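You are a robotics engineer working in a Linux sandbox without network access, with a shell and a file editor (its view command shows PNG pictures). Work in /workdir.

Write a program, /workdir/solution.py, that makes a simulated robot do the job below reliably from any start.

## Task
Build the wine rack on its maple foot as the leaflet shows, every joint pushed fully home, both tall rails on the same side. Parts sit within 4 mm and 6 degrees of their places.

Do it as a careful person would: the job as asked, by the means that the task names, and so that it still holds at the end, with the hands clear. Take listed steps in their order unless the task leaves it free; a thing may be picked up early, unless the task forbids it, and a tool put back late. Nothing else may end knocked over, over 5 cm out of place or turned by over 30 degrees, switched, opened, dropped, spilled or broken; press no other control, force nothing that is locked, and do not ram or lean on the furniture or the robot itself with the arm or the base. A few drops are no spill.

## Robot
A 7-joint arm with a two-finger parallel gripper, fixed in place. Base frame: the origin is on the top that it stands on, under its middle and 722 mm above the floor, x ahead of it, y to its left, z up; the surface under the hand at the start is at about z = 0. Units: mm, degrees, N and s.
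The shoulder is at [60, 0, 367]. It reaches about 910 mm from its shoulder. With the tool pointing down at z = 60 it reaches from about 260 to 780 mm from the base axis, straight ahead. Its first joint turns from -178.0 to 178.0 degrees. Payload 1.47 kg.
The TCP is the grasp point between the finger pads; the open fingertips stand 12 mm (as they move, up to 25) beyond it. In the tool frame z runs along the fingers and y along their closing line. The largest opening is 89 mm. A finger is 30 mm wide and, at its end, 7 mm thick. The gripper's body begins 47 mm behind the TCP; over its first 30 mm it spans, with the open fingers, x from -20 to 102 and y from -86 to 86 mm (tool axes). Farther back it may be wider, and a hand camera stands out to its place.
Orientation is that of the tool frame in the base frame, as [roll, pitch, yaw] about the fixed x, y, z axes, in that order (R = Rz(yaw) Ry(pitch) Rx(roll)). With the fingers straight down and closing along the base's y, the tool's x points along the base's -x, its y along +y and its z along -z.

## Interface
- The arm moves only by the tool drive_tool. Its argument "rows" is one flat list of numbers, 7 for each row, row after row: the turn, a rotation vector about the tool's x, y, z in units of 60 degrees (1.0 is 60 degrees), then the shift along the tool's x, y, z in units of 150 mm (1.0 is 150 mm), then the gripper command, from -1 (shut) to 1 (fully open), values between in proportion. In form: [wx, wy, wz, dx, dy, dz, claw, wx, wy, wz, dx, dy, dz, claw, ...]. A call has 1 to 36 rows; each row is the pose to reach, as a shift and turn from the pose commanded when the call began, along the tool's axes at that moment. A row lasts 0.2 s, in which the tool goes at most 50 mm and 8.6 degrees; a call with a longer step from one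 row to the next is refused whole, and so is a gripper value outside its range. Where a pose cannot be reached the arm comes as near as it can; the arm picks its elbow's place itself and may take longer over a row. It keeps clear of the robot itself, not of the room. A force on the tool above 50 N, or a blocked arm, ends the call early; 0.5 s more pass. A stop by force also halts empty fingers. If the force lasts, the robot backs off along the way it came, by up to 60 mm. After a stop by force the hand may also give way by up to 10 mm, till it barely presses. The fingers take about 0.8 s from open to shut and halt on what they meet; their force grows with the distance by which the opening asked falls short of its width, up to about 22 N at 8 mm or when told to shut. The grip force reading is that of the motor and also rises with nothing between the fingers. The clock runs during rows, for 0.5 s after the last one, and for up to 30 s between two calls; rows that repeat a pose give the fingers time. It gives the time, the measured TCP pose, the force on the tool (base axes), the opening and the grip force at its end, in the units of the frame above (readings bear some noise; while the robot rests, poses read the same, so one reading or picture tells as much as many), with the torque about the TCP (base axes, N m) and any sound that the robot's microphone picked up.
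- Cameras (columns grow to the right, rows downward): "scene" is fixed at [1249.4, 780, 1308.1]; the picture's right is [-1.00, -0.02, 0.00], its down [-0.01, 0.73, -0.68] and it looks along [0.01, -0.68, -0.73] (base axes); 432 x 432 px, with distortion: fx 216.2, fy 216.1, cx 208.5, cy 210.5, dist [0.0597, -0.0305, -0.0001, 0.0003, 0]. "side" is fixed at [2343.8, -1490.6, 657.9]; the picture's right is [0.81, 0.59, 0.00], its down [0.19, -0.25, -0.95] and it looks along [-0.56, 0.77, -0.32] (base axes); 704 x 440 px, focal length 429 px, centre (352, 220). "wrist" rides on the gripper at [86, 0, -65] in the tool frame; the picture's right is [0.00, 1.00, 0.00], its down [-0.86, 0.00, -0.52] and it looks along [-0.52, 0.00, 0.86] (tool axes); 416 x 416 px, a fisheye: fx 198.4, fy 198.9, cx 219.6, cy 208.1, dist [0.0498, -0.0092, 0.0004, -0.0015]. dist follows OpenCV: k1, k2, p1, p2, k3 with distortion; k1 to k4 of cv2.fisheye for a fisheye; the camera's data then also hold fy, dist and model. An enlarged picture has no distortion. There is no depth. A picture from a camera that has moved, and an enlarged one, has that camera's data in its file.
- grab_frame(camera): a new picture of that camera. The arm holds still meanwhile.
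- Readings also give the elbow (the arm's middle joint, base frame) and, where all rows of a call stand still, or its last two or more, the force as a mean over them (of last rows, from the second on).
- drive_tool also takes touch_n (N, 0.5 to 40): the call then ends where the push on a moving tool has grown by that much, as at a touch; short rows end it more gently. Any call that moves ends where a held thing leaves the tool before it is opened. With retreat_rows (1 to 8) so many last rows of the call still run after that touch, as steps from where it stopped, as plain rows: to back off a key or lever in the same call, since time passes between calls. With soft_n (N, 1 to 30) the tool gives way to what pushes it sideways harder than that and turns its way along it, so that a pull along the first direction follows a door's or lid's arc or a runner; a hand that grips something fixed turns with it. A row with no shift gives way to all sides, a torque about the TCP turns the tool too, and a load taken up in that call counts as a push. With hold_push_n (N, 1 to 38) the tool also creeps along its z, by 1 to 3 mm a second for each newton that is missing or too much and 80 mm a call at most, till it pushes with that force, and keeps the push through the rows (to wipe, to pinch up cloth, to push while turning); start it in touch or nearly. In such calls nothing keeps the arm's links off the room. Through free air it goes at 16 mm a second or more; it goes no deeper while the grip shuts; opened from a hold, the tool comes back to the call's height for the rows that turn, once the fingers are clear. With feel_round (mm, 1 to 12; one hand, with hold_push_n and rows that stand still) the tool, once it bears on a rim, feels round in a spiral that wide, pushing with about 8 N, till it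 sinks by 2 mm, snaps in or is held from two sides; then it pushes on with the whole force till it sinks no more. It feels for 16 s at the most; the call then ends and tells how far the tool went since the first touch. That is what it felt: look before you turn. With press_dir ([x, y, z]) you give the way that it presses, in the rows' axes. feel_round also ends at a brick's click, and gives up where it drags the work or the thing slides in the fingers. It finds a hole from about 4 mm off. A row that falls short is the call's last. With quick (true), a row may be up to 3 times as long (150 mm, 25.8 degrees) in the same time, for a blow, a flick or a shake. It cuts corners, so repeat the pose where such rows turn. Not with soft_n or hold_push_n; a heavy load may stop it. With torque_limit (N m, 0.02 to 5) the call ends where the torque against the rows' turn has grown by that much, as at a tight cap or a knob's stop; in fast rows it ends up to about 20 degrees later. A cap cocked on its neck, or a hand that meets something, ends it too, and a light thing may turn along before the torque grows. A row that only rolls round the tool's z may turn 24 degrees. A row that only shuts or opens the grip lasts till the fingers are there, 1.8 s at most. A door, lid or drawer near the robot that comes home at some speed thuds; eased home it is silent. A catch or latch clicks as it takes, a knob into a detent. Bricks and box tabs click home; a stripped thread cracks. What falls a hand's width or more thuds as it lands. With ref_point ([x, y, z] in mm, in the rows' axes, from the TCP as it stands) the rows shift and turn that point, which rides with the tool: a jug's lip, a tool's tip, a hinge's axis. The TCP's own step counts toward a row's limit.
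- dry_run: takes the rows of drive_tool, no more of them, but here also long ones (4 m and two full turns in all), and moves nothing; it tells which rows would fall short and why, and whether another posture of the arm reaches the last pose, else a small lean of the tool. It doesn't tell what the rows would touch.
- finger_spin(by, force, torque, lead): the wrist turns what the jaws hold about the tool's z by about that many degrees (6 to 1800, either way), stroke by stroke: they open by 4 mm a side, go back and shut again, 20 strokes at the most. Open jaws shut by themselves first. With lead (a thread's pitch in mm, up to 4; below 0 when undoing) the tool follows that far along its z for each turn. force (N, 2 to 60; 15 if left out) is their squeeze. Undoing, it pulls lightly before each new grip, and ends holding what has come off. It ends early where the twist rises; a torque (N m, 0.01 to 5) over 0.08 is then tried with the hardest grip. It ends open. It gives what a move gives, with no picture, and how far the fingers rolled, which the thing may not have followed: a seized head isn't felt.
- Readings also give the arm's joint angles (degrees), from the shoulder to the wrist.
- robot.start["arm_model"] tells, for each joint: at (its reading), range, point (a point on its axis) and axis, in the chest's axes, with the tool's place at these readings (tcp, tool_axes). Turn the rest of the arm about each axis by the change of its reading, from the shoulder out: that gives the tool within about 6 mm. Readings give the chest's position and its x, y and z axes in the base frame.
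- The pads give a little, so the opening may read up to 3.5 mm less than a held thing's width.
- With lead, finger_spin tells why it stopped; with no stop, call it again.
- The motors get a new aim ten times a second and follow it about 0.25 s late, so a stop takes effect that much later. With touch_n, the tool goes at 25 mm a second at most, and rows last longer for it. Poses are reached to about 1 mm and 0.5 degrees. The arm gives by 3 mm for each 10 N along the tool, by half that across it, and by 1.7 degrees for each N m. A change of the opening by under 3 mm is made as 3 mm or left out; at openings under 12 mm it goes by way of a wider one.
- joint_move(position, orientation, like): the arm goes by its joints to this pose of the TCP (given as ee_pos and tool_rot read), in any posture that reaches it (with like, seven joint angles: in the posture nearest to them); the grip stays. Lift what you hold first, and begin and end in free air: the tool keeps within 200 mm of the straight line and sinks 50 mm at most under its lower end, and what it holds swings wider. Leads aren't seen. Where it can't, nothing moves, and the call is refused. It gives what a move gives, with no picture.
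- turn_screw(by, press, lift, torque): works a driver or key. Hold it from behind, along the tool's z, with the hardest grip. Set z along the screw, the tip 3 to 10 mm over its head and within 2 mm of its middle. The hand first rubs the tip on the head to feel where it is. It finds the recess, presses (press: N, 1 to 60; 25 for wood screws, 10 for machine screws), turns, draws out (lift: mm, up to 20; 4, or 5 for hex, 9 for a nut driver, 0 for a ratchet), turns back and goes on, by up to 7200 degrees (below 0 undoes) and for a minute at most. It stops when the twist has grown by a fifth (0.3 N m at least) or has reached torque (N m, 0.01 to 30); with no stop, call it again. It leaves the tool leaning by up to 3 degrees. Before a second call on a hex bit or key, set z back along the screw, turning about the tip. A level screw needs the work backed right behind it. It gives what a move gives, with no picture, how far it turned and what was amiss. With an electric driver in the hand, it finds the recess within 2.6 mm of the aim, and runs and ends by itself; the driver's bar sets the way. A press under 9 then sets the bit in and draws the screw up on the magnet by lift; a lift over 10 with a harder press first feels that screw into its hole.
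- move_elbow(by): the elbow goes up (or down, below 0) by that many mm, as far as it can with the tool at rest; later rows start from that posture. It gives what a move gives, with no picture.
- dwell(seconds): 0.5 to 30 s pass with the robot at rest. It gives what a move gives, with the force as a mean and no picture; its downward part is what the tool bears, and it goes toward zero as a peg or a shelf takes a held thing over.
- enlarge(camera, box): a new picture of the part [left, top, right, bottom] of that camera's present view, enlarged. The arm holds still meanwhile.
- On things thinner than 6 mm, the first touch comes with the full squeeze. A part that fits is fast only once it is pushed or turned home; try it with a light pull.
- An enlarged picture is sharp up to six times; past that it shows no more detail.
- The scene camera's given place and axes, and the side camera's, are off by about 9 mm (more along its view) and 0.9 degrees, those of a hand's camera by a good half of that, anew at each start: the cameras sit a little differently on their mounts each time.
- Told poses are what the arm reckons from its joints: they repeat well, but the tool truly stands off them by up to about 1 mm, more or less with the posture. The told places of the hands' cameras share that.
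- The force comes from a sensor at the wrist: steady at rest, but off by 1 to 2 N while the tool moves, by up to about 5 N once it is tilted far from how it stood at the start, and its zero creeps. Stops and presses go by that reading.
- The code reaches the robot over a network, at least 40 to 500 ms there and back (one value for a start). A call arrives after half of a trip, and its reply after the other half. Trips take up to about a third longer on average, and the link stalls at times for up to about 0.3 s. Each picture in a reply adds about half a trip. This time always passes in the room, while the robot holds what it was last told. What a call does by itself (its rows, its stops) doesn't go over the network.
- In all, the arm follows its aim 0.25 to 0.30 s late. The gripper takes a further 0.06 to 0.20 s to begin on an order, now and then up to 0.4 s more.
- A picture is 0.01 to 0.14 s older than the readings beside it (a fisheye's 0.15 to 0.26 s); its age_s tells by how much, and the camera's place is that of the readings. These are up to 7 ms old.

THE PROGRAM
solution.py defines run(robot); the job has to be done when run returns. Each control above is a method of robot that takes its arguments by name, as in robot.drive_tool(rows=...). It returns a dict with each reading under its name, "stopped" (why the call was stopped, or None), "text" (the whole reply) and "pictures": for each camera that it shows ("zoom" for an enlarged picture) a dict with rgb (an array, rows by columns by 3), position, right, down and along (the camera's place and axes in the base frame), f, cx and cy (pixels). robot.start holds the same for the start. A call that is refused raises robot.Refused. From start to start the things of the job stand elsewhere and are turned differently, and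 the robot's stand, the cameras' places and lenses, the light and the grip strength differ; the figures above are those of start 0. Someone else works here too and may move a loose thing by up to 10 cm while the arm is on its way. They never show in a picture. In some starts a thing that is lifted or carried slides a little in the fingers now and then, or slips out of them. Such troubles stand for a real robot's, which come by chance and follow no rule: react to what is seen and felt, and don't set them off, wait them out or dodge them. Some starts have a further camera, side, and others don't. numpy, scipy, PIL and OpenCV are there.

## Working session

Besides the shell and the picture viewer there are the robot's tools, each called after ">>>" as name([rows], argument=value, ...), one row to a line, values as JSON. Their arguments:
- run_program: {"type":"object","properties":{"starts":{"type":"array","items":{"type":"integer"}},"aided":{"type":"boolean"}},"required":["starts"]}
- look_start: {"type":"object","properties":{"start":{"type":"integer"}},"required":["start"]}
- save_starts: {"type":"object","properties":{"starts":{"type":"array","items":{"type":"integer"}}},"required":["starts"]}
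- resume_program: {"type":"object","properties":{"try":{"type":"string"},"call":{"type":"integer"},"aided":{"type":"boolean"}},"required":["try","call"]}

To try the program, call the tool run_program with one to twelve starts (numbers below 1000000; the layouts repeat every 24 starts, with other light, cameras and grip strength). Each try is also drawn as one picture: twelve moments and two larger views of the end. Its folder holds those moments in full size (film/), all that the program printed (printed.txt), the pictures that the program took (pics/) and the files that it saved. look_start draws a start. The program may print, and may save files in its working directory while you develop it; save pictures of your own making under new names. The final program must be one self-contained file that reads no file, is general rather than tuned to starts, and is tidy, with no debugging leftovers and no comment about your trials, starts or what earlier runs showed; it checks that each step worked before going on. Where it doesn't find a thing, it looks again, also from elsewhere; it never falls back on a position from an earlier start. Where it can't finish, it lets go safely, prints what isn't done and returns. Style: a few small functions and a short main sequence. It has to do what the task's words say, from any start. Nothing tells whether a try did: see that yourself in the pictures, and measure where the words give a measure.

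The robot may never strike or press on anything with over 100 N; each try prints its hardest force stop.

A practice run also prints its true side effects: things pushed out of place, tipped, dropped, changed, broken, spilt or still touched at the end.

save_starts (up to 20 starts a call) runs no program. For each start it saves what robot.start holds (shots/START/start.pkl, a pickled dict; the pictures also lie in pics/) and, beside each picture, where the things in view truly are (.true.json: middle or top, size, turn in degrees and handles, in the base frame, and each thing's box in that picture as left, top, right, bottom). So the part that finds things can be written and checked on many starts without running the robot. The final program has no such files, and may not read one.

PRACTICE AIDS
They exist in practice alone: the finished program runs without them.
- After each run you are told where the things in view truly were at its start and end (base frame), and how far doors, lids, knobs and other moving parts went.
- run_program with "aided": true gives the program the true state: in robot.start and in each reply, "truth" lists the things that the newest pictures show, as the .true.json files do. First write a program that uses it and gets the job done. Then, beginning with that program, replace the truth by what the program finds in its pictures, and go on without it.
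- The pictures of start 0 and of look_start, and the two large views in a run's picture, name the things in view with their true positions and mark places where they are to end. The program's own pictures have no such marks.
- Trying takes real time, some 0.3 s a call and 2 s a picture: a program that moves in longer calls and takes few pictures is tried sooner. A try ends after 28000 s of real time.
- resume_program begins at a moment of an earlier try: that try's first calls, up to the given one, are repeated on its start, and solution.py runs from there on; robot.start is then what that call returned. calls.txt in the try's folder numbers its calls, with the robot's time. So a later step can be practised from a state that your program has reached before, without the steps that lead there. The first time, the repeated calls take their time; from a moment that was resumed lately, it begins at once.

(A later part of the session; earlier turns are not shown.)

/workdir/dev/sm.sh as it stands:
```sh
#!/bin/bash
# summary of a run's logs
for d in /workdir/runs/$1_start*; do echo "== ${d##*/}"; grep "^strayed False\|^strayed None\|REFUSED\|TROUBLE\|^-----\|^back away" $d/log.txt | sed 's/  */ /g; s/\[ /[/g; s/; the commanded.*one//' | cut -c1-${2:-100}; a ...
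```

>>> run_program(starts=[3097,3098,3099,3100,3101,3102,3103,3104,3105,3106,3107,3108])

```text
start 3097: the program ran to its end; ended at 843 s after 499 calls; force stops 0; side effects: none; picture: runs/096_start3097/film.png
truly, at the start (base frame, mm): tall notched rail middle [679.0, -148.0, 45.0], turned -135.0 degrees; low scalloped rail middle [755.0, -185.0, 35.0], turned -135.0 degrees; notched maple runner middle [587.0, 159.0, 25.0], turned -143.0 degrees; tall notched rail middle [758.0, -228.0, 45.0], turned -135.0 degrees; low scalloped rail middle [798.0, -267.0, 35.0], turned -135.0 degrees; notched maple runner middle [365.0, 99.0, 25.0], turned 125.0 degrees; turned walnut post middle [355.0, 324.0, 89.0], turned 135.0 degrees; red finial middle [440.0, 287.0, 27.0], turned 121.0 degrees; turned walnut post middle [305.0, 274.0, 89.0], turned 135.0 degrees; red finial middle [247.0, 153.0, 27.0], turned 56.0 degrees; turned walnut post middle [256.0, 225.0, 89.0], turned 135.0 degrees; red finial middle [300.0, 180.0, 27.0], turned 135.0 degrees; turned walnut post middle [206.0, 175.0, 89.0], turned 135.0 degrees; red finial middle [274.0, 105.0, 27.0], turned 53.0 degrees; wine rack leaflet middle [324.0, -303.0, 133.0], turned 129.0 degrees; maple rack foot middle [520.0, -32.0, 25.0], turned 135.0 degrees
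truly, at the end (base frame, mm): tall notched rail middle [560.0, 12.0, 45.0], turned 135.0 degrees; low scalloped rail middle [475.0, -73.0, 35.0], turned -45.0 degrees; notched maple runner middle [610.0, -122.0, 146.0], turned -45.0 degrees; tall notched rail middle [560.0, 12.0, 166.0], turned -45.0 degrees; low scalloped rail middle [476.0, -73.0, 156.0], turned -45.0 degrees; notched maple runner middle [426.0, 61.0, 146.0], turned 135.0 degrees; turned walnut post middle [676.0, -57.0, 97.0], turned 90.0 degrees; red finial middle [676.0, -56.0, 174.0], turned 121.0 degrees; turned walnut post middle [491.0, 127.0, 97.0], turned 105.0 degrees; red finial middle [361.0, -4.0, 174.0], turned -34.0 degrees; turned walnut post middle [545.0, -188.0, 97.0], turned 76.0 degrees; red finial middle [491.0, 127.0, 174.0], turned 139.0 degrees; turned walnut post middle [360.0, -5.0, 97.0], turned 90.0 degrees; red finial middle [545.0, -188.0, 174.0], turned 37.0 degrees; maple rack foot middle [518.0, -31.0, 25.0], turned 135.0 degrees; wine rack parts board middle [541.0, -10.0, 15.0], turned 135.0 degrees
The rack is built.

start 3098: the program ran to its end; ended at 889 s after 543 calls; force stops 0; side effects: none; picture: runs/096_start3098/film.png
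truly, at the start (base frame, mm): tall notched rail middle [375.0, -585.0, 45.0], turned 180.0 degrees; low scalloped rail middle [375.0, -641.0, 35.0], turned 180.0 degrees; notched maple runner middle [375.0, -200.0, 25.0], turned 90.0 degrees; tall notched rail middle [375.0, -697.0, 45.0], turned 180.0 degrees; low scalloped rail middle [375.0, -753.0, 35.0], turned 180.0 degrees; notched maple runner middle [375.0, -143.0, 25.0], turned 90.0 degrees; turned walnut post middle [480.0, -22.0, 89.0], turned 90.0 degrees; red finial middle [522.0, -10.0, 27.0], turned -174.0 degrees; turned walnut post middle [410.0, -22.0, 89.0], turned 90.0 degrees; red finial middle [239.0, -179.0, 27.0], turned 2.0 degrees; turned walnut post middle [340.0, -22.0, 89.0], turned 90.0 degrees; red finial middle [386.0, -71.0, 27.0], turned 140.0 degrees; turned walnut post middle [270.0, -22.0, 89.0], turned 90.0 degrees; red finial middle [281.0, 22.0, 15.0], turned -147.0 degrees; wine rack leaflet middle [3.0, -417.0, 133.0], turned 101.0 degrees; maple rack foot middle [345.0, -390.0, 25.0], turned 90.0 degrees
truly, at the end (base frame, mm): tall notched rail middle [404.0, -388.0, 45.0], turned 90.0 degrees; low scalloped rail middle [284.0, -389.0, 35.0], turned 90.0 degrees; notched maple runner middle [345.0, -519.0, 146.0], turned 90.0 degrees; tall notched rail middle [404.0, -388.0, 166.0], turned -90.0 degrees; low scalloped rail middle [284.0, -389.0, 156.0], turned -90.0 degrees; notched maple runner middle [344.0, -259.0, 146.0], turned 90.0 degrees; turned walnut post middle [437.0, -518.0, 97.0], turned 32.0 degrees; red finial middle [252.0, -519.0, 174.0], turned 173.0 degrees; turned walnut post middle [437.0, -258.0, 97.0], turned 60.0 degrees; red finial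 middle [437.0, -258.0, 174.0], turned -14.0 degrees; turned walnut post middle [252.0, -519.0, 97.0], turned 13.0 degrees; red finial middle [438.0, -518.0, 174.0], turned 142.0 degrees; turned walnut post middle [251.0, -259.0, 97.0], turned 31.0 degrees; red finial middle [252.0, -259.0, 174.0], turned -88.0 degrees; maple rack foot middle [344.0, -388.0, 25.0], turned 90.0 degrees; wine rack parts board middle [375.0, -390.0, 15.0], turned 90.0 degrees
Trying again: no finial is to be had
The rack is built.

start 3099: the program ran to its end; ended at 789 s after 525 calls; force stops 0; side effects: none; picture: runs/096_start3099/film.png
truly, at the start (base frame, mm): tall notched rail middle [679.0, -148.0, 45.0], turned -135.0 degrees; low scalloped rail middle [718.0, -188.0, 35.0], turned -135.0 degrees; notched maple runner middle [588.0, 147.0, 25.0], turned -145.0 degrees; tall notched rail middle [758.0, -228.0, 45.0], turned -135.0 degrees; low scalloped rail middle [798.0, -267.0, 35.0], turned -135.0 degrees; notched maple runner middle [366.0, 164.0, 25.0], turned 135.0 degrees; turned walnut post middle [355.0, 324.0, 89.0], turned 135.0 degrees; red finial middle [474.0, 184.0, 27.0], turned 138.0 degrees; turned walnut post middle [305.0, 274.0, 89.0], turned 135.0 degrees; red finial middle [376.0, 369.0, 27.0], turned 160.0 degrees; turned walnut post middle [256.0, 225.0, 89.0], turned 135.0 degrees; red finial middle [269.0, 53.0, 27.0], turned 178.0 degrees; turned walnut post middle [206.0, 175.0, 89.0], turned 135.0 degrees; red finial middle [259.0, 155.0, 27.0], turned -8.0 degrees; maple rack foot middle [520.0, -32.0, 25.0], turned 135.0 degrees; wine rack parts board middle [541.0, -11.0, 15.0], turned 135.0 degrees
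truly, at the end (base frame, mm): tall notched rail middle [561.0, 11.0, 45.0], turned 135.0 degrees; low scalloped rail middle [476.0, -74.0, 35.0], turned 135.0 degrees; notched maple runner middle [611.0, -123.0, 146.0], turned -45.0 degrees; tall notched rail middle [561.0, 11.0, 166.0], turned -45.0 degrees; low scalloped rail middle [476.0, -74.0, 156.0], turned -45.0 degrees; notched maple runner middle [427.0, 61.0, 146.0], turned 135.0 degrees; turned walnut post middle [676.0, -58.0, 97.0], turned 90.0 degrees; red finial middle [676.0, -58.0, 174.0], turned 109.0 degrees; turned walnut post middle [493.0, 126.0, 97.0], turned 105.0 degrees; red finial middle [493.0, 127.0, 174.0], turned 143.0 degrees; turned walnut post middle [545.0, -189.0, 97.0], turned 69.0 degrees; red finial middle [544.0, -189.0, 174.0], turned 170.0 degrees; turned walnut post middle [361.0, -4.0, 97.0], turned 90.0 degrees; red finial middle [361.0, -4.0, 174.0], turned -39.0 degrees; maple rack foot middle [519.0, -31.0, 25.0], turned 135.0 degrees; wine rack parts board middle [541.0, -10.0, 15.0], turned 135.0 degrees
The rack is built.

start 3100: the program ran to its end; ended at 921 s after 511 calls; force stops 0; side effects: none; picture: runs/096_start3100/film.png
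truly, at the start (base frame, mm): tall notched rail middle [375.0, -585.0, 45.0], turned 180.0 degrees; low scalloped rail middle [375.0, -641.0, 35.0], turned 180.0 degrees; notched maple runner middle [375.0, -200.0, 25.0], turned 90.0 degrees; tall notched rail middle [375.0, -697.0, 45.0], turned 180.0 degrees; low scalloped rail middle [375.0, -753.0, 35.0], turned 180.0 degrees; notched maple runner middle [375.0, -143.0, 25.0], turned 90.0 degrees; turned walnut post middle [480.0, -22.0, 89.0], turned 90.0 degrees; red finial middle [496.0, -352.0, 27.0], turned -47.0 degrees; turned walnut post middle [410.0, -22.0, 89.0], turned 90.0 degrees; red finial middle [547.0, -11.0, 15.0], turned 22.0 degrees; turned walnut post middle [340.0, -22.0, 89.0], turned 90.0 degrees; red finial middle [518.0, -171.0, 27.0], turned -25.0 degrees; turned walnut post middle [270.0, -22.0, 89.0], turned 90.0 degrees; red finial middle [220.0, -142.0, 27.0], turned 41.0 degrees; wine rack parts board middle [375.0, -390.0, 15.0], turned 90.0 degrees; maple rack foot middle [345.0, -390.0, 25.0], turned 90.0 degrees
truly, at the end (base frame, mm): tall notched rail middle [405.0, -390.0, 45.0], turned 90.0 degrees; low scalloped rail middle [285.0, -389.0, 35.0], turned 90.0 degrees; notched maple runner middle [344.0, -519.0, 146.0], turned 90.0 degrees; tall notched rail middle [405.0, -390.0, 166.0], turned -90.0 degrees; low scalloped rail middle [285.0, -389.0, 156.0], turned -90.0 degrees; notched maple runner middle [346.0, -259.0, 146.0], turned 90.0 degrees; turned walnut post middle [437.0, -520.0, 97.0], turned 31.0 degrees; red finial middle [437.0, -520.0, 174.0], turned -17.0 degrees; turned walnut post middle [439.0, -260.0, 97.0], turned 59.0 degrees; red finial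 middle [251.0, -519.0, 174.0], turned -132.0 degrees; turned walnut post middle [251.0, -519.0, 97.0], turned 32.0 degrees; red finial middle [439.0, -260.0, 174.0], turned -29.0 degrees; turned walnut post middle [253.0, -259.0, 97.0], turned 30.0 degrees; red finial middle [254.0, -259.0, 174.0], turned 41.0 degrees; maple rack foot middle [345.0, -389.0, 25.0], turned 90.0 degrees; wine rack parts board middle [375.0, -390.0, 15.0], turned 90.0 degrees
The rack is built.

start 3101: the program ran to its end; ended at 790 s after 551 calls; force stops 0; side effects: none; picture: runs/096_start3101/film.png
truly, at the start (base frame, mm): tall notched rail middle [608.0, -78.0, 45.0], turned -135.0 degrees; low scalloped rail middle [648.0, -117.0, 35.0], turned -135.0 degrees; notched maple runner middle [336.0, 195.0, 25.0], turned 135.0 degrees; tall notched rail middle [687.0, -157.0, 45.0], turned -135.0 degrees; low scalloped rail middle [727.0, -196.0, 35.0], turned -135.0 degrees; notched maple runner middle [295.0, 235.0, 25.0], turned 135.0 degrees; turned walnut post middle [284.0, 395.0, 89.0], turned 135.0 degrees; red finial middle [505.0, 226.0, 27.0], turned 180.0 degrees; turned walnut post middle [235.0, 345.0, 89.0], turned 135.0 degrees; red finial middle [312.0, 430.0, 27.0], turned -68.0 degrees; turned walnut post middle [185.0, 296.0, 89.0], turned 135.0 degrees; red finial middle [457.0, 255.0, 27.0], turned -15.0 degrees; turned walnut post middle [136.0, 246.0, 89.0], turned 135.0 degrees; red finial middle [419.0, 337.0, 27.0], turned 86.0 degrees
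truly, at the end (base frame, mm): tall notched rail middle [489.0, 82.0, 45.0], turned 135.0 degrees; low scalloped rail middle [404.0, -3.0, 35.0], turned -45.0 degrees; notched maple runner middle [538.0, -53.0, 146.0], turned 135.0 degrees; tall notched rail middle [489.0, 82.0, 166.0], turned -45.0 degrees; low scalloped rail middle [404.0, -3.0, 156.0], turned -45.0 degrees; notched maple runner middle [355.0, 132.0, 146.0], turned 135.0 degrees; turned walnut post middle [604.0, 13.0, 97.0], turned 76.0 degrees; red finial middle [604.0, 13.0, 174.0], turned -178.0 degrees; turned walnut post middle [421.0, 198.0, 97.0], turned 108.0 degrees; red finial middle [289.0, 67.0, 174.0], turned 154.0 degrees; turned walnut post middle [472.0, -118.0, 97.0], turned 59.0 degrees; red finial middle [421.0, 198.0, 174.0], turned 2.0 degrees; turned walnut post middle [289.0, 67.0, 97.0], turned 76.0 degrees; red finial middle [473.0, -118.0, 174.0], turned 58.0 degrees; maple rack foot middle [446.0, 40.0, 25.0], turned 135.0 degrees; wine rack parts board middle [470.0, 60.0, 15.0], turned 135.0 degrees
Trying again: a runner is not where it was
The rack is built.

start 3102: the program ran to its end; ended at 740 s after 487 calls; force stops 0; side effects: none; picture: runs/096_start3102/film.png
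truly, at the start (base frame, mm): tall notched rail middle [679.0, -148.0, 45.0], turned -135.0 degrees; low scalloped rail middle [718.0, -188.0, 35.0], turned -135.0 degrees; notched maple runner middle [406.0, 124.0, 25.0], turned 135.0 degrees; tall notched rail middle [758.0, -228.0, 45.0], turned -135.0 degrees; low scalloped rail middle [798.0, -267.0, 35.0], turned -135.0 degrees; notched maple runner middle [366.0, 164.0, 25.0], turned 135.0 degrees; turned walnut post middle [355.0, 324.0, 89.0], turned 135.0 degrees; red finial middle [439.0, 291.0, 27.0], turned 23.0 degrees; turned walnut post middle [305.0, 274.0, 89.0], turned 135.0 degrees; red finial middle [601.0, 86.0, 27.0], turned 148.0 degrees; turned walnut post middle [256.0, 225.0, 89.0], turned 135.0 degrees; red finial middle [246.0, 130.0, 27.0], turned -134.0 degrees; turned walnut post middle [206.0, 175.0, 89.0], turned 135.0 degrees; red finial middle [521.0, 168.0, 27.0], turned -113.0 degrees
truly, at the end (base frame, mm): tall notched rail middle [560.0, 11.0, 45.0], turned 135.0 degrees; low scalloped rail middle [475.0, -74.0, 35.0], turned 135.0 degrees; notched maple runner middle [610.0, -123.0, 146.0], turned 135.0 degrees; tall notched rail middle [560.0, 11.0, 166.0], turned -45.0 degrees; low scalloped rail middle [476.0, -74.0, 156.0], turned -45.0 degrees; notched maple runner middle [427.0, 61.0, 146.0], turned 135.0 degrees; turned walnut post middle [675.0, -58.0, 97.0], turned 91.0 degrees; red finial middle [544.0, -189.0, 174.0], turned 10.0 degrees; turned walnut post middle [492.0, 127.0, 97.0], turned 105.0 degrees; red finial middle [676.0, -58.0, 174.0], turned 163.0 degrees; turned walnut post middle [543.0, -189.0, 97.0], turned 77.0 degrees; red finial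 middle [361.0, -4.0, 174.0], turned 47.0 degrees; turned walnut post middle [361.0, -4.0, 97.0], turned 90.0 degrees; red finial middle [492.0, 127.0, 174.0], turned -76.0 degrees; maple rack foot middle [517.0, -31.0, 25.0], turned 135.0 degrees; wine rack parts board middle [541.0, -11.0, 15.0], turned 135.0 degrees
The rack is built.

start 3103: the program ran to its end; ended at 796 s after 520 calls; force stops 0; side effects: none; picture: runs/096_start3103/film.png
truly, at the start (base frame, mm): tall notched rail middle [679.0, -148.0, 45.0], turned -135.0 degrees; low scalloped rail middle [718.0, -188.0, 35.0], turned -135.0 degrees; notched maple runner middle [407.0, 124.0, 25.0], turned 135.0 degrees; tall notched rail middle [758.0, -228.0, 45.0], turned -135.0 degrees; low scalloped rail middle [798.0, -267.0, 35.0], turned -135.0 degrees; notched maple runner middle [366.0, 164.0, 25.0], turned 135.0 degrees; turned walnut post middle [355.0, 324.0, 89.0], turned 135.0 degrees; red finial middle [541.0, 153.0, 27.0], turned -122.0 degrees; turned walnut post middle [305.0, 274.0, 89.0], turned 135.0 degrees; red finial middle [305.0, -21.0, 15.0], turned 134.0 degrees; turned walnut post middle [256.0, 225.0, 89.0], turned 135.0 degrees; red finial middle [385.0, 292.0, 27.0], turned -176.0 degrees; turned walnut post middle [206.0, 175.0, 89.0], turned 135.0 degrees; red finial middle [255.0, 58.0, 27.0], turned -164.0 degrees; wine rack parts board middle [541.0, -11.0, 15.0], turned 135.0 degrees; maple rack foot middle [520.0, -32.0, 25.0], turned 135.0 degrees
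truly, at the end (base frame, mm): tall notched rail middle [560.0, 11.0, 45.0], turned 135.0 degrees; low scalloped rail middle [475.0, -74.0, 35.0], turned 135.0 degrees; notched maple runner middle [610.0, -123.0, 146.0], turned 135.0 degrees; tall notched rail middle [561.0, 11.0, 166.0], turned -45.0 degrees; low scalloped rail middle [475.0, -73.0, 156.0], turned -45.0 degrees; notched maple runner middle [426.0, 61.0, 146.0], turned 135.0 degrees; turned walnut post middle [676.0, -58.0, 97.0], turned 91.0 degrees; red finial middle [676.0, -58.0, 174.0], turned -108.0 degrees; turned walnut post middle [492.0, 126.0, 97.0], turned 102.0 degrees; red finial middle [493.0, 126.0, 174.0], turned 103.0 degrees; turned walnut post middle [544.0, -189.0, 97.0], turned 77.0 degrees; red finial middle [544.0, -189.0, 174.0], turned -117.0 degrees; turned walnut post middle [360.0, -5.0, 97.0], turned 90.0 degrees; red finial middle [360.0, -5.0, 174.0], turned -31.0 degrees; maple rack foot middle [518.0, -31.0, 25.0], turned 135.0 degrees; wine rack parts board middle [541.0, -11.0, 15.0], turned 135.0 degrees
The rack is built.

start 3104: the program ran to its end; ended at 1212 s after 771 calls; force stops 0; side effects: none; picture: runs/096_start3104/film.png
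truly, at the start (base frame, mm): tall notched rail middle [375.0, -585.0, 45.0], turned 180.0 degrees; low scalloped rail middle [372.0, -670.0, 35.0], turned 0.0 degrees; notched maple runner middle [375.0, -200.0, 25.0], turned 90.0 degrees; tall notched rail middle [375.0, -697.0, 45.0], turned 180.0 degrees; low scalloped rail middle [375.0, -753.0, 35.0], turned 180.0 degrees; notched maple runner middle [446.0, -95.0, 25.0], turned -85.0 degrees; turned walnut post middle [480.0, -22.0, 89.0], turned 90.0 degrees; red finial middle [261.0, -97.0, 27.0], turned 147.0 degrees; turned walnut post middle [410.0, -22.0, 89.0], turned 90.0 degrees; red finial middle [515.0, -259.0, 27.0], turned -152.0 degrees; turned walnut post middle [340.0, -22.0, 89.0], turned 90.0 degrees; red finial middle [379.0, 43.0, 12.0], turned -28.0 degrees; turned walnut post middle [270.0, -22.0, 89.0], turned 90.0 degrees; red finial middle [203.0, -99.0, 15.0], turned 104.0 degrees; maple rack foot middle [345.0, -390.0, 25.0], turned 90.0 degrees; wine rack parts board middle [375.0, -390.0, 15.0], turned 90.0 degrees
truly, at the end (base frame, mm): tall notched rail middle [406.0, -390.0, 45.0], turned 89.0 degrees; low scalloped rail middle [286.0, -388.0, 35.0], turned -91.0 degrees; notched maple runner middle [344.0, -519.0, 146.0], turned 89.0 degrees; tall notched rail middle [406.0, -390.0, 166.0], turned 89.0 degrees; low scalloped rail middle [287.0, -388.0, 156.0], turned -91.0 degrees; notched maple runner middle [349.0, -259.0, 146.0], turned -91.0 degrees; turned walnut post middle [437.0, -521.0, 97.0], turned 20.0 degrees; red finial middle [442.0, -261.0, 174.0], turned 162.0 degrees; turned walnut post middle [442.0, -261.0, 97.0], turned 59.0 degrees; red finial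 middle [437.0, -521.0, 174.0], turned -156.0 degrees; turned walnut post middle [251.0, -517.0, 97.0], turned 12.0 degrees; red finial middle [256.0, -258.0, 174.0], turned -174.0 degrees; turned walnut post middle [256.0, -258.0, 97.0], turned 31.0 degrees; red finial middle [251.0, -517.0, 174.0], turned 78.0 degrees; maple rack foot middle [346.0, -389.0, 25.0], turned 89.0 degrees; wine rack parts board middle [375.0, -390.0, 15.0], turned 90.0 degrees
Trying again: the arm was stopped on its way: the held thing left the tool; the commanded pose is now the measured one
Trying again: a low rail is not where it was
Trying again: a low rail is not in its place
Trying again: the arm was stopped on its way: the held thing left the tool; the commanded pose is now the measured one
The rack is built.

start 3105: the program ran to its end; ended at 855 s after 532 calls; force stops 0; side effects: none; picture: runs/096_start3105/film.png
truly, at the start (base frame, mm): tall notched rail middle [375.0, -585.0, 45.0], turned 180.0 degrees; low scalloped rail middle [375.0, -641.0, 35.0], turned 180.0 degrees; notched maple runner middle [375.0, -200.0, 25.0], turned 90.0 degrees; tall notched rail middle [375.0, -697.0, 45.0], turned 180.0 degrees; low scalloped rail middle [375.0, -753.0, 35.0], turned 180.0 degrees; notched maple runner middle [352.0, -155.0, 25.0], turned 90.0 degrees; turned walnut post middle [480.0, -22.0, 89.0], turned 90.0 degrees; red finial middle [505.0, -246.0, 27.0], turned 166.0 degrees; turned walnut post middle [410.0, -22.0, 89.0], turned 90.0 degrees; red finial middle [221.0, -102.0, 27.0], turned 53.0 degrees; turned walnut post middle [340.0, -22.0, 89.0], turned 90.0 degrees; red finial middle [498.0, -159.0, 27.0], turned -89.0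 degrees; turned walnut post middle [270.0, -22.0, 89.0], turned 90.0 degrees; red finial middle [207.0, 20.0, 15.0], turned 100.0 degrees
truly, at the end (base frame, mm): tall notched rail middle [404.0, -389.0, 45.0], turned 90.0 degrees; low scalloped rail middle [285.0, -388.0, 35.0], turned 90.0 degrees; notched maple runner middle [344.0, -519.0, 146.0], turned 90.0 degrees; tall notched rail middle [405.0, -389.0, 166.0], turned -90.0 degrees; low scalloped rail middle [285.0, -388.0, 156.0], turned -90.0 degrees; notched maple runner middle [346.0, -259.0, 146.0], turned 90.0 degrees; turned walnut post middle [437.0, -519.0, 97.0], turned 30.0 degrees; red finial middle [438.0, -519.0, 174.0], turned -163.0 degrees; turned walnut post middle [439.0, -259.0, 97.0], turned 59.0 degrees; red finial middle [251.0, -518.0, 174.0], turned 45.0 degrees; turned walnut post middle [251.0, -518.0, 97.0], turned 13.0 degrees; turned walnut post middle [253.0, -258.0, 97.0], turned 31.0 degrees; red finial middle [253.0, -258.0, 174.0], turned 82.0 degrees; maple rack foot middle [345.0, -388.0, 25.0], turned 90.0 degrees; wine rack parts board middle [375.0, -390.0, 15.0], turned 90.0 degrees
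The rack is built.

start 3106: the program ran to its end; ended at 779 s after 509 calls; force stops 0; side effects: none; picture: runs/096_start3106/film.png
truly, at the start (base frame, mm): tall notched rail middle [375.0, -585.0, 45.0], turned 180.0 degrees; low scalloped rail middle [375.0, -641.0, 35.0], turned 180.0 degrees; notched maple runner middle [301.0, -203.0, 25.0], turned 96.0 degrees; tall notched rail middle [375.0, -697.0, 45.0], turned 180.0 degrees; low scalloped rail middle [375.0, -753.0, 35.0], turned 180.0 degrees; notched maple runner middle [375.0, -143.0, 25.0], turned 90.0 degrees; turned walnut post middle [480.0, -22.0, 89.0], turned 90.0 degrees; red finial middle [531.0, -108.0, 27.0], turned -36.0 degrees; turned walnut post middle [410.0, -22.0, 89.0], turned 90.0 degrees; red finial middle [517.0, -229.0, 27.0], turned -102.0 degrees; turned walnut post middle [340.0, -22.0, 89.0], turned 90.0 degrees; red finial middle [552.0, -322.0, 12.0], turned -75.0 degrees; turned walnut post middle [270.0, -22.0, 89.0], turned 90.0 degrees; red finial middle [486.0, -75.0, 27.0], turned 100.0 degrees; maple rack foot middle [345.0, -390.0, 25.0], turned 90.0 degrees; wine rack parts board middle [375.0, -390.0, 15.0], turned 90.0 degrees
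truly, at the end (base frame, mm): tall notched rail middle [404.0, -389.0, 45.0], turned 90.0 degrees; low scalloped rail middle [285.0, -388.0, 35.0], turned 90.0 degrees; notched maple runner middle [346.0, -259.0, 146.0], turned 90.0 degrees; tall notched rail middle [405.0, -389.0, 166.0], turned -90.0 degrees; low scalloped rail middle [285.0, -388.0, 156.0], turned -90.0 degrees; notched maple runner middle [344.0, -519.0, 146.0], turned 90.0 degrees; turned walnut post middle [437.0, -519.0, 97.0], turned 31.0 degrees; red finial middle [251.0, -518.0, 174.0], turned -35.0 degrees; turned walnut post middle [439.0, -259.0, 97.0], turned 60.0 degrees; red finial middle [439.0, -260.0, 174.0], turned -101.0 degrees; turned walnut post middle [251.0, -518.0, 97.0], turned 13.0 degrees; red finial middle [437.0, -519.0, 174.0], turned 64.0 degrees; turned walnut post middle [253.0, -258.0, 97.0], turned 31.0 degrees; red finial middle [253.0, -258.0, 174.0], turned -51.0 degrees; maple rack foot middle [344.0, -388.0, 25.0], turned 90.0 degrees; wine rack parts board middle [375.0, -390.0, 15.0], turned 90.0 degrees
The rack is built.

start 3107: the program ran to its end; ended at 948 s after 549 calls; force stops 0; side effects: none; picture: runs/096_start3107/film.png
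truly, at the start (base frame, mm): tall notched rail middle [679.0, -148.0, 45.0], turned -135.0 degrees; low scalloped rail middle [718.0, -188.0, 35.0], turned -135.0 degrees; notched maple runner middle [406.0, 124.0, 25.0], turned 135.0 degrees; tall notched rail middle [758.0, -228.0, 45.0], turned -135.0 degrees; low scalloped rail middle [798.0, -267.0, 35.0], turned -135.0 degrees; notched maple runner middle [366.0, 164.0, 25.0], turned 135.0 degrees; turned walnut post middle [355.0, 324.0, 89.0], turned 135.0 degrees; red finial middle [559.0, 134.0, 27.0], turned 135.0 degrees; turned walnut post middle [305.0, 274.0, 89.0], turned 135.0 degrees; red finial middle [407.0, 340.0, 27.0], turned 78.0 degrees; turned walnut post middle [256.0, 225.0, 89.0], turned 135.0 degrees; red finial middle [535.0, 214.0, 27.0], turned 37.0 degrees; turned walnut post middle [206.0, 175.0, 89.0], turned 135.0 degrees; red finial middle [224.0, 83.0, 27.0], turned 100.0 degrees; maple rack foot middle [520.0, -32.0, 25.0], turned 135.0 degrees; wine rack parts board middle [541.0, -11.0, 15.0], turned 135.0 degrees
truly, at the end (base frame, mm): tall notched rail middle [561.0, 11.0, 45.0], turned 135.0 degrees; low scalloped rail middle [477.0, -74.0, 35.0], turned 135.0 degrees; notched maple runner middle [611.0, -124.0, 146.0], turned 135.0 degrees; tall notched rail middle [562.0, 10.0, 166.0], turned -45.0 degrees; low scalloped rail middle [477.0, -75.0, 156.0], turned -45.0 degrees; notched maple runner middle [427.0, 60.0, 146.0], turned 135.0 degrees; turned walnut post middle [677.0, -58.0, 97.0], turned 91.0 degrees; red finial middle [677.0, -58.0, 174.0], turned 164.0 degrees; turned walnut post middle [493.0, 126.0, 97.0], turned 104.0 degrees; red finial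 middle [546.0, -189.0, 174.0], turned 47.0 degrees; turned walnut post middle [545.0, -190.0, 97.0], turned 76.0 degrees; red finial middle [493.0, 126.0, 174.0], turned 48.0 degrees; turned walnut post middle [361.0, -6.0, 97.0], turned 90.0 degrees; red finial middle [361.0, -6.0, 174.0], turned -175.0 degrees; maple rack foot middle [519.0, -32.0, 25.0], turned 135.0 degrees; wine rack parts board middle [541.0, -11.0, 15.0], turned 135.0 degrees
Trying again: the arm was stopped on its way: the arm was blocked (forearm on something outside); the commanded pose is now the measured one
The rack is built.

start 3108: the program ran to its end; ended at 820 s after 508 calls; force stops 0; side effects: none; picture: runs/096_start3108/film.png
truly, at the start (base frame, mm): tall notched rail middle [375.0, -535.0, 45.0], turned 180.0 degrees; low scalloped rail middle [375.0, -591.0, 35.0], turned 180.0 degrees; notched maple runner middle [375.0, -150.0, 25.0], turned 90.0 degrees; tall notched rail middle [375.0, -647.0, 45.0], turned 180.0 degrees; low scalloped rail middle [375.0, -703.0, 35.0], turned 180.0 degrees; notched maple runner middle [375.0, -93.0, 25.0], turned 90.0 degrees; turned walnut post middle [480.0, 28.0, 89.0], turned 90.0 degrees; red finial middle [236.0, -111.0, 27.0], turned -15.0 degrees; turned walnut post middle [410.0, 28.0, 89.0], turned 90.0 degrees; red finial middle [216.0, -51.0, 27.0], turned -80.0 degrees; turned walnut post middle [340.0, 28.0, 89.0], turned 90.0 degrees; red finial middle [317.0, -17.0, 27.0], turned -134.0 degrees; turned walnut post middle [270.0, 28.0, 89.0], turned 90.0 degrees; red finial middle [260.0, -47.0, 27.0], turned -175.0 degrees; maple rack foot middle [345.0, -340.0, 25.0], turned 90.0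 degrees; wine rack parts board middle [375.0, -340.0, 15.0], turned 90.0 degrees
truly, at the end (base frame, mm): tall notched rail middle [405.0, -339.0, 45.0], turned 90.0 degrees; low scalloped rail middle [285.0, -339.0, 35.0], turned 90.0 degrees; notched maple runner middle [344.0, -469.0, 146.0], turned 90.0 degrees; tall notched rail middle [405.0, -340.0, 166.0], turned 90.0 degrees; low scalloped rail middle [285.0, -339.0, 156.0], turned -90.0 degrees; notched maple runner middle [346.0, -209.0, 146.0], turned 90.0 degrees; turned walnut post middle [437.0, -470.0, 97.0], turned 46.0 degrees; red finial middle [437.0, -470.0, 174.0], turned -16.0 degrees; turned walnut post middle [438.0, -210.0, 97.0], turned 59.0 degrees; red finial middle [252.0, -209.0, 174.0], turned -96.0 degrees; turned walnut post middle [251.0, -469.0, 97.0], turned 14.0 degrees; red finial middle [438.0, -210.0, 174.0], turned 149.0 degrees; turned walnut post middle [252.0, -209.0, 97.0], turned 45.0 degrees; red finial middle [251.0, -469.0, 174.0], turned 169.0 degrees; maple rack foot middle [345.0, -339.0, 25.0], turned 90.0 degrees; wine rack parts board middle [375.0, -340.0, 15.0], turned 90.0 degrees
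The rack is built.
```

```bash
cd /workdir; dev/sm.sh 096 150; grep -H NOTE runs/096_*/log.txt | cut -c1-250; grep -n -B12 -A12 "blocked" runs/096_start3107/log.txt | cut -c1-220
```

```text
== 096_start3097
== 096_start3098
----- low rail [30. -362. 24.] True [-44.81 -5.03 -54.54 -16.07 31.78 -4.61] 32 55 0 32 55 0 548.5
TROUBLE 774.5 [-92. -129. 228.] no finial is to be had
== 096_start3099
runner down 38.77;runner down 38.81;finial down 12.44;finial down 12.07;== 096_start3100
----- low rail [30. -363. 24.] True [-44.81 -5.03 -54.54 -16.07 31.78 -4.61] 32 55 0 32 55 0 599.3
== 096_start3101
TROUBLE 405.8 [59. 247. 90.] a runner is not where it was
post pushed 3.57;== 096_start3102
strayed None [28. -2. 21. 124. 4. 70. -163.] [49. -2. 0. 124. 3. 70. -162.]
== 096_start3103
----- finial [-144. 160. 2.] True [-3.31 5.73 -31.15 -10.47 -18.13 -59.37] 40 35 0 34 55 0 202.9
== 096_start3104
----- tall rail [30. -307. 33.] True [-44.81 0. -73.33 -0. 32. -0. ] 22 55 0 28 55 0 155.6
----- low rail [30. -362. 24.] True [-44.81 -5.03 -54.54 -16.07 31.78 -4.61] 32 55 0 32 55 0 538.6
TROUBLE 571.2 [-14. -285. 140.] the arm was stopped on its way: the held thing left the tool
----- low rail [18. -295. 19.] False [-40.86 21.89 -23.5 89.44 11.77 11.77] 63 55 0 63 55 0 608.9
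TROUBLE 676.0 [0. -54. 230.] a low rail is not where it was
TROUBLE 778.3 [15. -18. 396.] a low rail is not in its place
----- finial [33. 434. -3.] False [-15.5 0. -15.07 47.51 80.34 47.7 ] 39 55 0 51 55 0 1008.1
TROUBLE 1070.0 [-11. 284. 137.] the arm was stopped on its way: the held thing left the tool
----- finial [-79. 303. 10.] False [-17.73 0.35 -15.31 -98.41 45.44 -83. ] 52 55 0 52 55 0 1110.5
finial down 11.64;== 096_start3105
----- low rail [30. -362. 24.] True [-44.81 -5.03 -54.54 -16.07 31.78 -4.61] 32 55 0 32 55 0 555.8
finial down 12.06;finial down 12.95;== 096_start3106
----- low rail [31. -363. 24.] True [-44.81 -5.03 -54.54 -16.07 31.78 -4.61] 32 55 0 32 55 0 508.6
== 096_start3107
TROUBLE 793.1 [-173. 134. 215.] the arm was stopped on its way: the arm was blocked (forearm on something outside)
== 096_start3108
finial down 12.68;runs/096_start3104/log.txt:NOTE 1070.0 [-18.  -5.  -2. 155.  -3.  40.  -2.] {'heard': 'thud'}
runs/096_start3107/log.txt:NOTE 793.1 [-125.   49.  115.  151.  -38.   78. -142.] {'the forearm leant on something, up to 58 N': '', 'hardest press of base, trunk or arm so far': '58 N'}
runs/096_start3107/log.txt:NOTE 794.4 [-125.   49.  115.  151.  -38.   79. -142.] {'hardest press of base, trunk or arm so far': '58 N'}
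runs/096_start3107/log.txt:NOTE 797.9 [ -64.   47.   75.   94.  -24.  112. -144.] {'hardest press of base, trunk or arm so far': '58 N'}
runs/096_start3107/log.txt:NOTE 799.5 [ -52.   39.   55.   94.  -17.   95. -109.] {'hardest press of base, trunk or arm so far': '58 N'}
runs/096_start3107/log.txt:NOTE 801.3 [-39.  32.  36.  96. -11.  79. -73.] {'hardest press of base, trunk or arm so far': '58 N'}
runs/096_start3107/log.txt:NOTE 803.0 [-28.  26.  18.  96.  -6.  64. -36.] {'hardest press of base, trunk or arm so far': '58 N'}
runs/096_start3107/log.txt:NOTE 804.7 [-17.  20.  -0.  97.   0.  47.  -0.] {'hardest press of base, trunk or arm so far': '58 N'}
runs/096_start3107/log.txt:NOTE 805.9 [-17.  26.  -0.  97.   0.  41.  -0.] {'hardest press of base, trunk or arm so far': '58 N'}
runs/096_start3107/log.txt:NOTE 808.3 [-17.  26.  -0.  97.   0.  41.  -0.] {'hardest press of base, trunk or arm so far': '58 N'}
runs/096_start3107/log.txt:NOTE 809.5 [-17.  26.  -0.  97.   0.  41.  -0.] {'hardest press of base, trunk or arm so far': '58 N'}
runs/096_start3107/log.txt:NOTE 812.2 [  3.   7.  -2. 122. -19.  43.  68.] {'hardest press of base, trunk or arm so far': '58 N'}
runs/096_start3107/log.txt:NOTE 813.5 [  3.   7.  -2. 122. -19.  43.  67.] {'hardest press of base, trunk or arm so far': '58 N'}
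runs/096_start3107/log.txt:NOTE 815.8 [ -1.   7.   2. 121. -10.  48.  22.] {'hardest press of base, trunk or arm so far': '58 N'}
runs/096_start3107/log.txt:NOTE 817.7 [ -5.   8.   5. 120.  -2.  52. -23.] {'hardest press of base, trunk or arm so far': '58 N'}
runs/096_start3107/log.txt:NOTE 819.6 [ -3.   8.   2. 118.   8.  56. -68.] {'hardest press of base, trunk or arm so far': '58 N'}
runs/096_start3107/log.txt:NOTE 821.5 [  -7.    9.    6.  117.   17.   60. -114.] {'hardest press of base, trunk or arm so far': '58 N'}
runs/096_start3107/log.txt:NOTE 822.8 [  -7.    9.    6.  117.   17.   60. -114.] {'hardest press of base, trunk or arm so far': '58 N'}
runs/096_start3107/log.txt:NOTE 825.4 [  4.   6.   9. 120.   8.  59. -56.] {'hardest press of base, trunk or arm so far': '58 N'}
runs/096_start3107/log.txt:NOTE 827.5 [ 13.   3.  13. 123.  -2.  59.   2.] {'hardest press of base, trunk or arm so far': '58 N'}
runs/096_start3107/log.txt:NOTE 829.7 [ 21.   0.  18. 127. -10.  58.  59.] {'hardest press of base, trunk or arm so far': '58 N'}
runs/096_start3107/log.txt:NOTE 831.8 [ 48.  -2.   3. 130. -18.  58. 117.] {'hardest press of base, trunk or arm so far': '58 N'}
runs/096_start3107/log.txt:NOTE 833.1 [ 48.  -2.   3. 130. -18.  58. 117.] {'hardest press of base, trunk or arm so far': '58 N'}
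runs/096_start3107/log.txt:NOTE 835.2 [ 46.   2.   2. 125. -16.  64.  83.] {'hardest press of base, trunk or arm so far': '58 N'}
runs/096_start3107/log.txt:NOTE 836.9 [ 42.   7.   1. 121. -15.  70.  49.] {'hardest press of base, trunk or arm so far': '58 N'}
runs/096_start3107/log.txt:NOTE 838.6 [ 38.  12.   2. 116. -14.  76.  15.] {'hardest press of base, trunk or arm so far': '58 N'}
runs/096_start3107/log.txt:NOTE 840.2 [ 33.  17.   3. 111. -13.  82. -18.] {'hardest press of base, trunk or arm so far': '58 N'}
runs/096_start3107/log.txt:NOTE 841.5 [ 33.  17.   3. 111. -13.  82. -18.] {'hardest press of base, trunk or arm so far': '58 N'}
runs/096_start3107/log.txt:NOTE 843.2 [ 50.  12.  -0. 111.  -0.  73.   0.] {'hardest press of base, trunk or arm so far': '58 N'}
runs/096_start3107/log.txt:NOTE 844.5 [ 50.  12.  -0. 111.   0.  73.  -0.] {'hardest press of base, trunk or arm so far': '58 N'}
runs/096_start3107/log.txt:NOTE 846.2 [ 43.   7.  -5. 124.   1.  80.  -1.] {'hardest press of base, trunk or arm so far': '58 N'}
runs/096_start3107/log.txt:NOTE 847.5 [ 43.   8.  -4. 124.   1.  80.  -1.] {'hardest press of base, trunk or arm so far': '58 N'}
runs/096_start3107/log.txt:NOTE 869.3 [ 43.   8.  -4. 124.   1.  80.  -1.] {'hardest press of base, trunk or arm so far': '58 N'}
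runs/096_start3107/log.txt:NOTE 871.4 [ 16.  17.  17. 132.  -9.  76. -27.] {'hardest press of base, trunk or arm so far': '58 N'}
runs/096_start3107/log.txt:NOTE 872.6 [  2.  22.  28. 136. -13.  74. -40.] {'hardest press of base, trunk or arm so far': '58 N'}
runs/096_start3107/log.txt:NOTE 873.9 [-12.  26.  39. 141. -18.  72. -53.] {'hardest press of base, trunk or arm so far': '58 N'}
runs/096_start3107/log.txt:NOTE 875.5 [-39.  35.  61. 149. -27.  68. -79.] {'hardest press of base, trunk or arm so far': '58 N'}
runs/096_start3107/log.txt:NOTE 876.8 [-54.  41.  72. 153. -32.  66. -91.] {'hardest press of base, trunk or arm so far': '58 N'}
runs/096_start3107/log.txt:NOTE 878.0 [ -68.   46.   83.  157.  -37.   64. -104.] {'hardest press of base, trunk or arm so far': '58 N'}
runs/096_start3107/log.txt:NOTE 879.6 [ -92.   45.   86.  168.  -61.   48. -109.] {'hardest press of base, trunk or arm so far': '58 N'}
runs/096_start3107/log.txt:NOTE 880.8 [ -92.   45.   86.  168.  -61.   48. -109.] {'hardest press of base, trunk or arm so far': '58 N'}
runs/096_start3107/log.txt:NOTE 882.3 [ -91.   44.   84.  168.  -62.   47. -109.] {'hardest press of base, trunk or arm so far': '58 N'}
runs/096_start3107/log.txt:NOTE 885.1 [-74.  44.  62. 165. -78.  39. -99.] {'hardest press of base, trunk or arm so far': '58 N'}
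runs/096_start3107/log.txt:NOTE 887.3 [-74.  44.  62. 165. -78.  39. -99.] {'hardest press of base, trunk or arm so far': '58 N'}
runs/096_start3107/log.txt:NOTE 889.5 [ -83.   42.   74.  168.  -69.   41. -104.] {'hardest press of base, trunk or arm so far': '58 N'}
runs/096_start3107/log.txt:NOTE 890.6 [ -83.   42.   74.  168.  -69.   41. -104.] {'hardest press of base, trunk or arm so far': '58 N'}
runs/096_start3107/log.txt:NOTE 892.6 [ -74.   44.   78.  160.  -56.   50. -105.] {'hardest press of base, trunk or arm so far': '58 N'}
runs/096_start3107/log.txt:NOTE 893.8 [ -64.   45.   81.  151.  -43.   59. -105.] {'hardest press of base, trunk or arm so far': '58 N'}
runs/096_start3107/log.txt:NOTE 895.2 [ -44.   35.   61.  153.  -30.   57. -117.] {'hardest press of base, trunk or arm so far': '58 N'}
runs/096_start3107/log.txt:NOTE 896.6 [ -25.   24.   41.  154.  -18.   56. -129.] {'hardest press of base, trunk or arm so far': '58 N'}
runs/096_start3107/log.txt:NOTE 898.0 [  -5.   14.   21.  154.   -6.   55. -142.] {'hardest press of base, trunk or arm so far': '58 N'}
runs/096_start3107/log.txt:NOTE 899.4 [  16.    4.   -1.  155.    7.   54. -154.] {'hardest press of base, trunk or arm so far': '58 N'}
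runs/096_start3107/log.txt:NOTE 901.8 [   5.   10.   13.  151.    2.   61. -115.] {'hardest press of base, trunk or arm so far': '58 N'}
runs/096_start3107/log.txt:NOTE 903.8 [ 10.  14.  12. 147.   1.  68. -80.] {'hardest press of base, trunk or arm so far': '58 N'}
runs/096_start3107/log.txt:NOTE 905.8 [ 15.  16.  10. 143.   1.  75. -47.] {'hardest press of base, trunk or arm so far': '58 N'}
runs/096_start3107/log.txt:NOTE 908.2 [ 18.  20.   8. 142.   1.  79. -27.] {'hardest press of base, trunk or arm so far': '58 N'}
runs/096_start3107/log.txt:NOTE 909.8 [-10.  25.  36. 142.  -8.  83.   3.] {'hardest press of base, trunk or arm so far': '58 N'}
runs/096_start3107/log.txt:NOTE 911.3 [-25.  30.  51. 141. -13.  87.  29.] {'hardest press of base, trunk or arm so far': '58 N'}
runs/096_start3107/log.txt:NOTE 912.9 [-40.  38.  66. 140. -19.  92.  56.] {'hardest press of base, trunk or arm so far': '58 N'}
runs/096_start3107/log.txt:NOTE 914.4 [-50.  36.  76. 140. -20.  94.  76.] {'hardest press of base, trunk or arm so far': '58 N'}
runs/096_start3107/log.txt:NOTE 916.0 [-65.  41.  91. 139. -25.  97. 101.] {'hardest press of base, trunk or arm so far': '58 N'}
runs/096_start3107/log.txt:NOTE 917.7 [-78.  51. 105. 138. -32. 104. 129.] {'hardest press of base, trunk or arm so far': '58 N'}
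runs/096_start3107/log.txt:NOTE 919.1 [-93.  52. 119. 138. -35. 106. 152.] {'hardest press of base, trunk or arm so far': '58 N'}
runs/096_start3107/log.txt:NOTE 920.6 [-101.   50.  115.  149.  -56.   80.  156.] {'hardest press of base, trunk or arm so far': '58 N'}
runs/096_start3107/log.txt:NOTE 921.9 [-101.   50.  115.  149.  -56.   80.  156.] {'hardest press of base, trunk or arm so far': '58 N'}
runs/096_start3107/log.txt:NOTE 925.2 [-100.   48.  110.  150.  -58.   77.  156.] {'hardest press of base, trunk or arm so far': '58 N'}
runs/096_start3107/log.txt:NOTE 929.2 [-98.  47. 106. 151. -60.  74. 158.] {'hardest press of base, trunk or arm so far': '58 N'}
runs/096_start3107/log.txt:NOTE 930.5 [-98.  46. 106. 151. -60.  73. 157.] {'hardest press of base, trunk or arm so far': '58 N'}
runs/096_start3107/log.txt:NOTE 931.6 [-98.  46. 107. 152. -60.  73. 158.] {'hardest press of base, trunk or arm so far': '58 N'}
runs/096_start3107/log.txt:NOTE 933.6 [-98.  46. 107. 152. -60.  73. 158.] {'hardest press of base, trunk or arm so far': '58 N'}
runs/096_start3107/log.txt:NOTE 935.1 [-99.  48. 117. 147. -53.  81. 156.] {'hardest press of base, trunk or arm so far': '58 N'}
runs/096_start3107/log.txt:NOTE 936.4 [-99.  48. 117. 147. -53.  81. 156.] {'hardest press of base, trunk or arm so far': '58 N'}
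runs/096_start3107/log.txt:NOTE 938.2 [-99.  48. 117. 147. -53.  81. 156.] {'hardest press of base, trunk or arm so far': '58 N'}
runs/096_start3107/log.txt:NOTE 940.9 [-70.  40.  88. 108. -44. 101. 133.] {'hardest press of base, trunk or arm so far': '58 N'}
runs/096_start3107/log.txt:NOTE 942.5 [-55.  41.  69.  95. -35. 104. 101.] {'hardest press of base, trunk or arm so far': '58 N'}
runs/096_start3107/log.txt:NOTE 944.3 [-37.  36.  44.  83. -22. 104.  66.] {'hardest press of base, trunk or arm so far': '58 N'}
runs/096_start3107/log.txt:NOTE 946.0 [-19.  33.  20.  71. -10. 105.  32.] {'hardest press of base, trunk or arm so far': '58 N'}
runs/096_start3107/log.txt:NOTE 947.6 [ -4.  31.  -0.  59.   0. 106.  -0.] {'hardest press of base, trunk or arm so far': '58 N'}
156-inspect finial [-2.34  0.3   0.33 -0.03  0.02 -0.  ] 0.95
157-gripped 23.5 27.8 [ 0.8 -0.1  2.7]
158-lifted 23.5 [-0.2 -0.2 -0.1] 26.19 26.0 737.8
159-gentle [ 1. -0. -1. -0.  1.  0. -1.] 150.33 150.29
160-gentle [ 4. -0. -4.  0.  0. -0. -1.] 91.94 90.42
161-in hand [-0.47 -0.13  0.76 -0.01 -0.    0.  ] 0.91 [  2.44  -0.02   0.78   0.   -11.88   0.  ] 0.9 23.5
162-support runner [ 0.1  -1.57 -0.35 -0.   -0.   -0.17] 0.9
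163-down 0.28 [ 0.91  0.96 -0.45  0.07  0.1  -0.1 ] [-0.8 -0.2  5.6] 23.5 None
164-pushed 0.48 [ 0.6 -0.3  0.3]
165-verify [ 0.14 -0.58 -0.47 -0.03  0.17  0.  ] 0.95 [0.95 0.55 0.48 0.31 0.22]
166-===== finial [-129.  291.   14.] True [  -0.54   -0.14  -30.55   21.55    2.84 -163.69] 40 55 42 28 55 42 765.7
167-NOTE 793.1 [-125.   49.  115.  151.  -38.   78. -142.] {'the forearm leant on something, up to 58 N': '', 'hardest press of base, trunk or arm so far': '58 N'}
168:TROUBLE 793.1 [-173.  134.  215.] the arm was stopped on its way: the arm was blocked (forearm on something outside); the commanded pose is now the measured one
169-NOTE 794.4 [-125.   49.  115.  151.  -38.   79. -142.] {'hardest press of base, trunk or arm so far': '58 N'}
170-NOTE 797.9 [ -64.   47.   75.   94.  -24.  112. -144.] {'hardest press of base, trunk or arm so far': '58 N'}
171-NOTE 799.5 [ -52.   39.   55.   94.  -17.   95. -109.] {'hardest press of base, trunk or arm so far': '58 N'}
172-NOTE 801.3 [-39.  32.  36.  96. -11.  79. -73.] {'hardest press of base, trunk or arm so far': '58 N'}
173-NOTE 803.0 [-28.  26.  18.  96.  -6.  64. -36.] {'hardest press of base, trunk or arm so far': '58 N'}
174-NOTE 804.7 [-17.  20.  -0.  97.   0.  47.  -0.] {'hardest press of base, trunk or arm so far': '58 N'}
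175-NOTE 805.9 [-17.  26.  -0.  97.   0.  41.  -0.] {'hardest press of base, trunk or arm so far': '58 N'}
176-NOTE 808.3 [-17.  26.  -0.  97.   0.  41.  -0.] {'hardest press of base, trunk or arm so far': '58 N'}
177-NOTE 809.5 [-17.  26.  -0.  97.   0.  41.  -0.] {'hardest press of base, trunk or arm so far': '58 N'}
178-NOTE 812.2 [  3.   7.  -2. 122. -19.  43.  68.] {'hardest press of base, trunk or arm so far': '58 N'}
179-NOTE 813.5 [  3.   7.  -2. 122. -19.  43.  67.] {'hardest press of base, trunk or arm so far': '58 N'}
180-NOTE 815.8 [ -1.   7.   2. 121. -10.  48.  22.] {'hardest press of base, trunk or arm so far': '58 N'}
```

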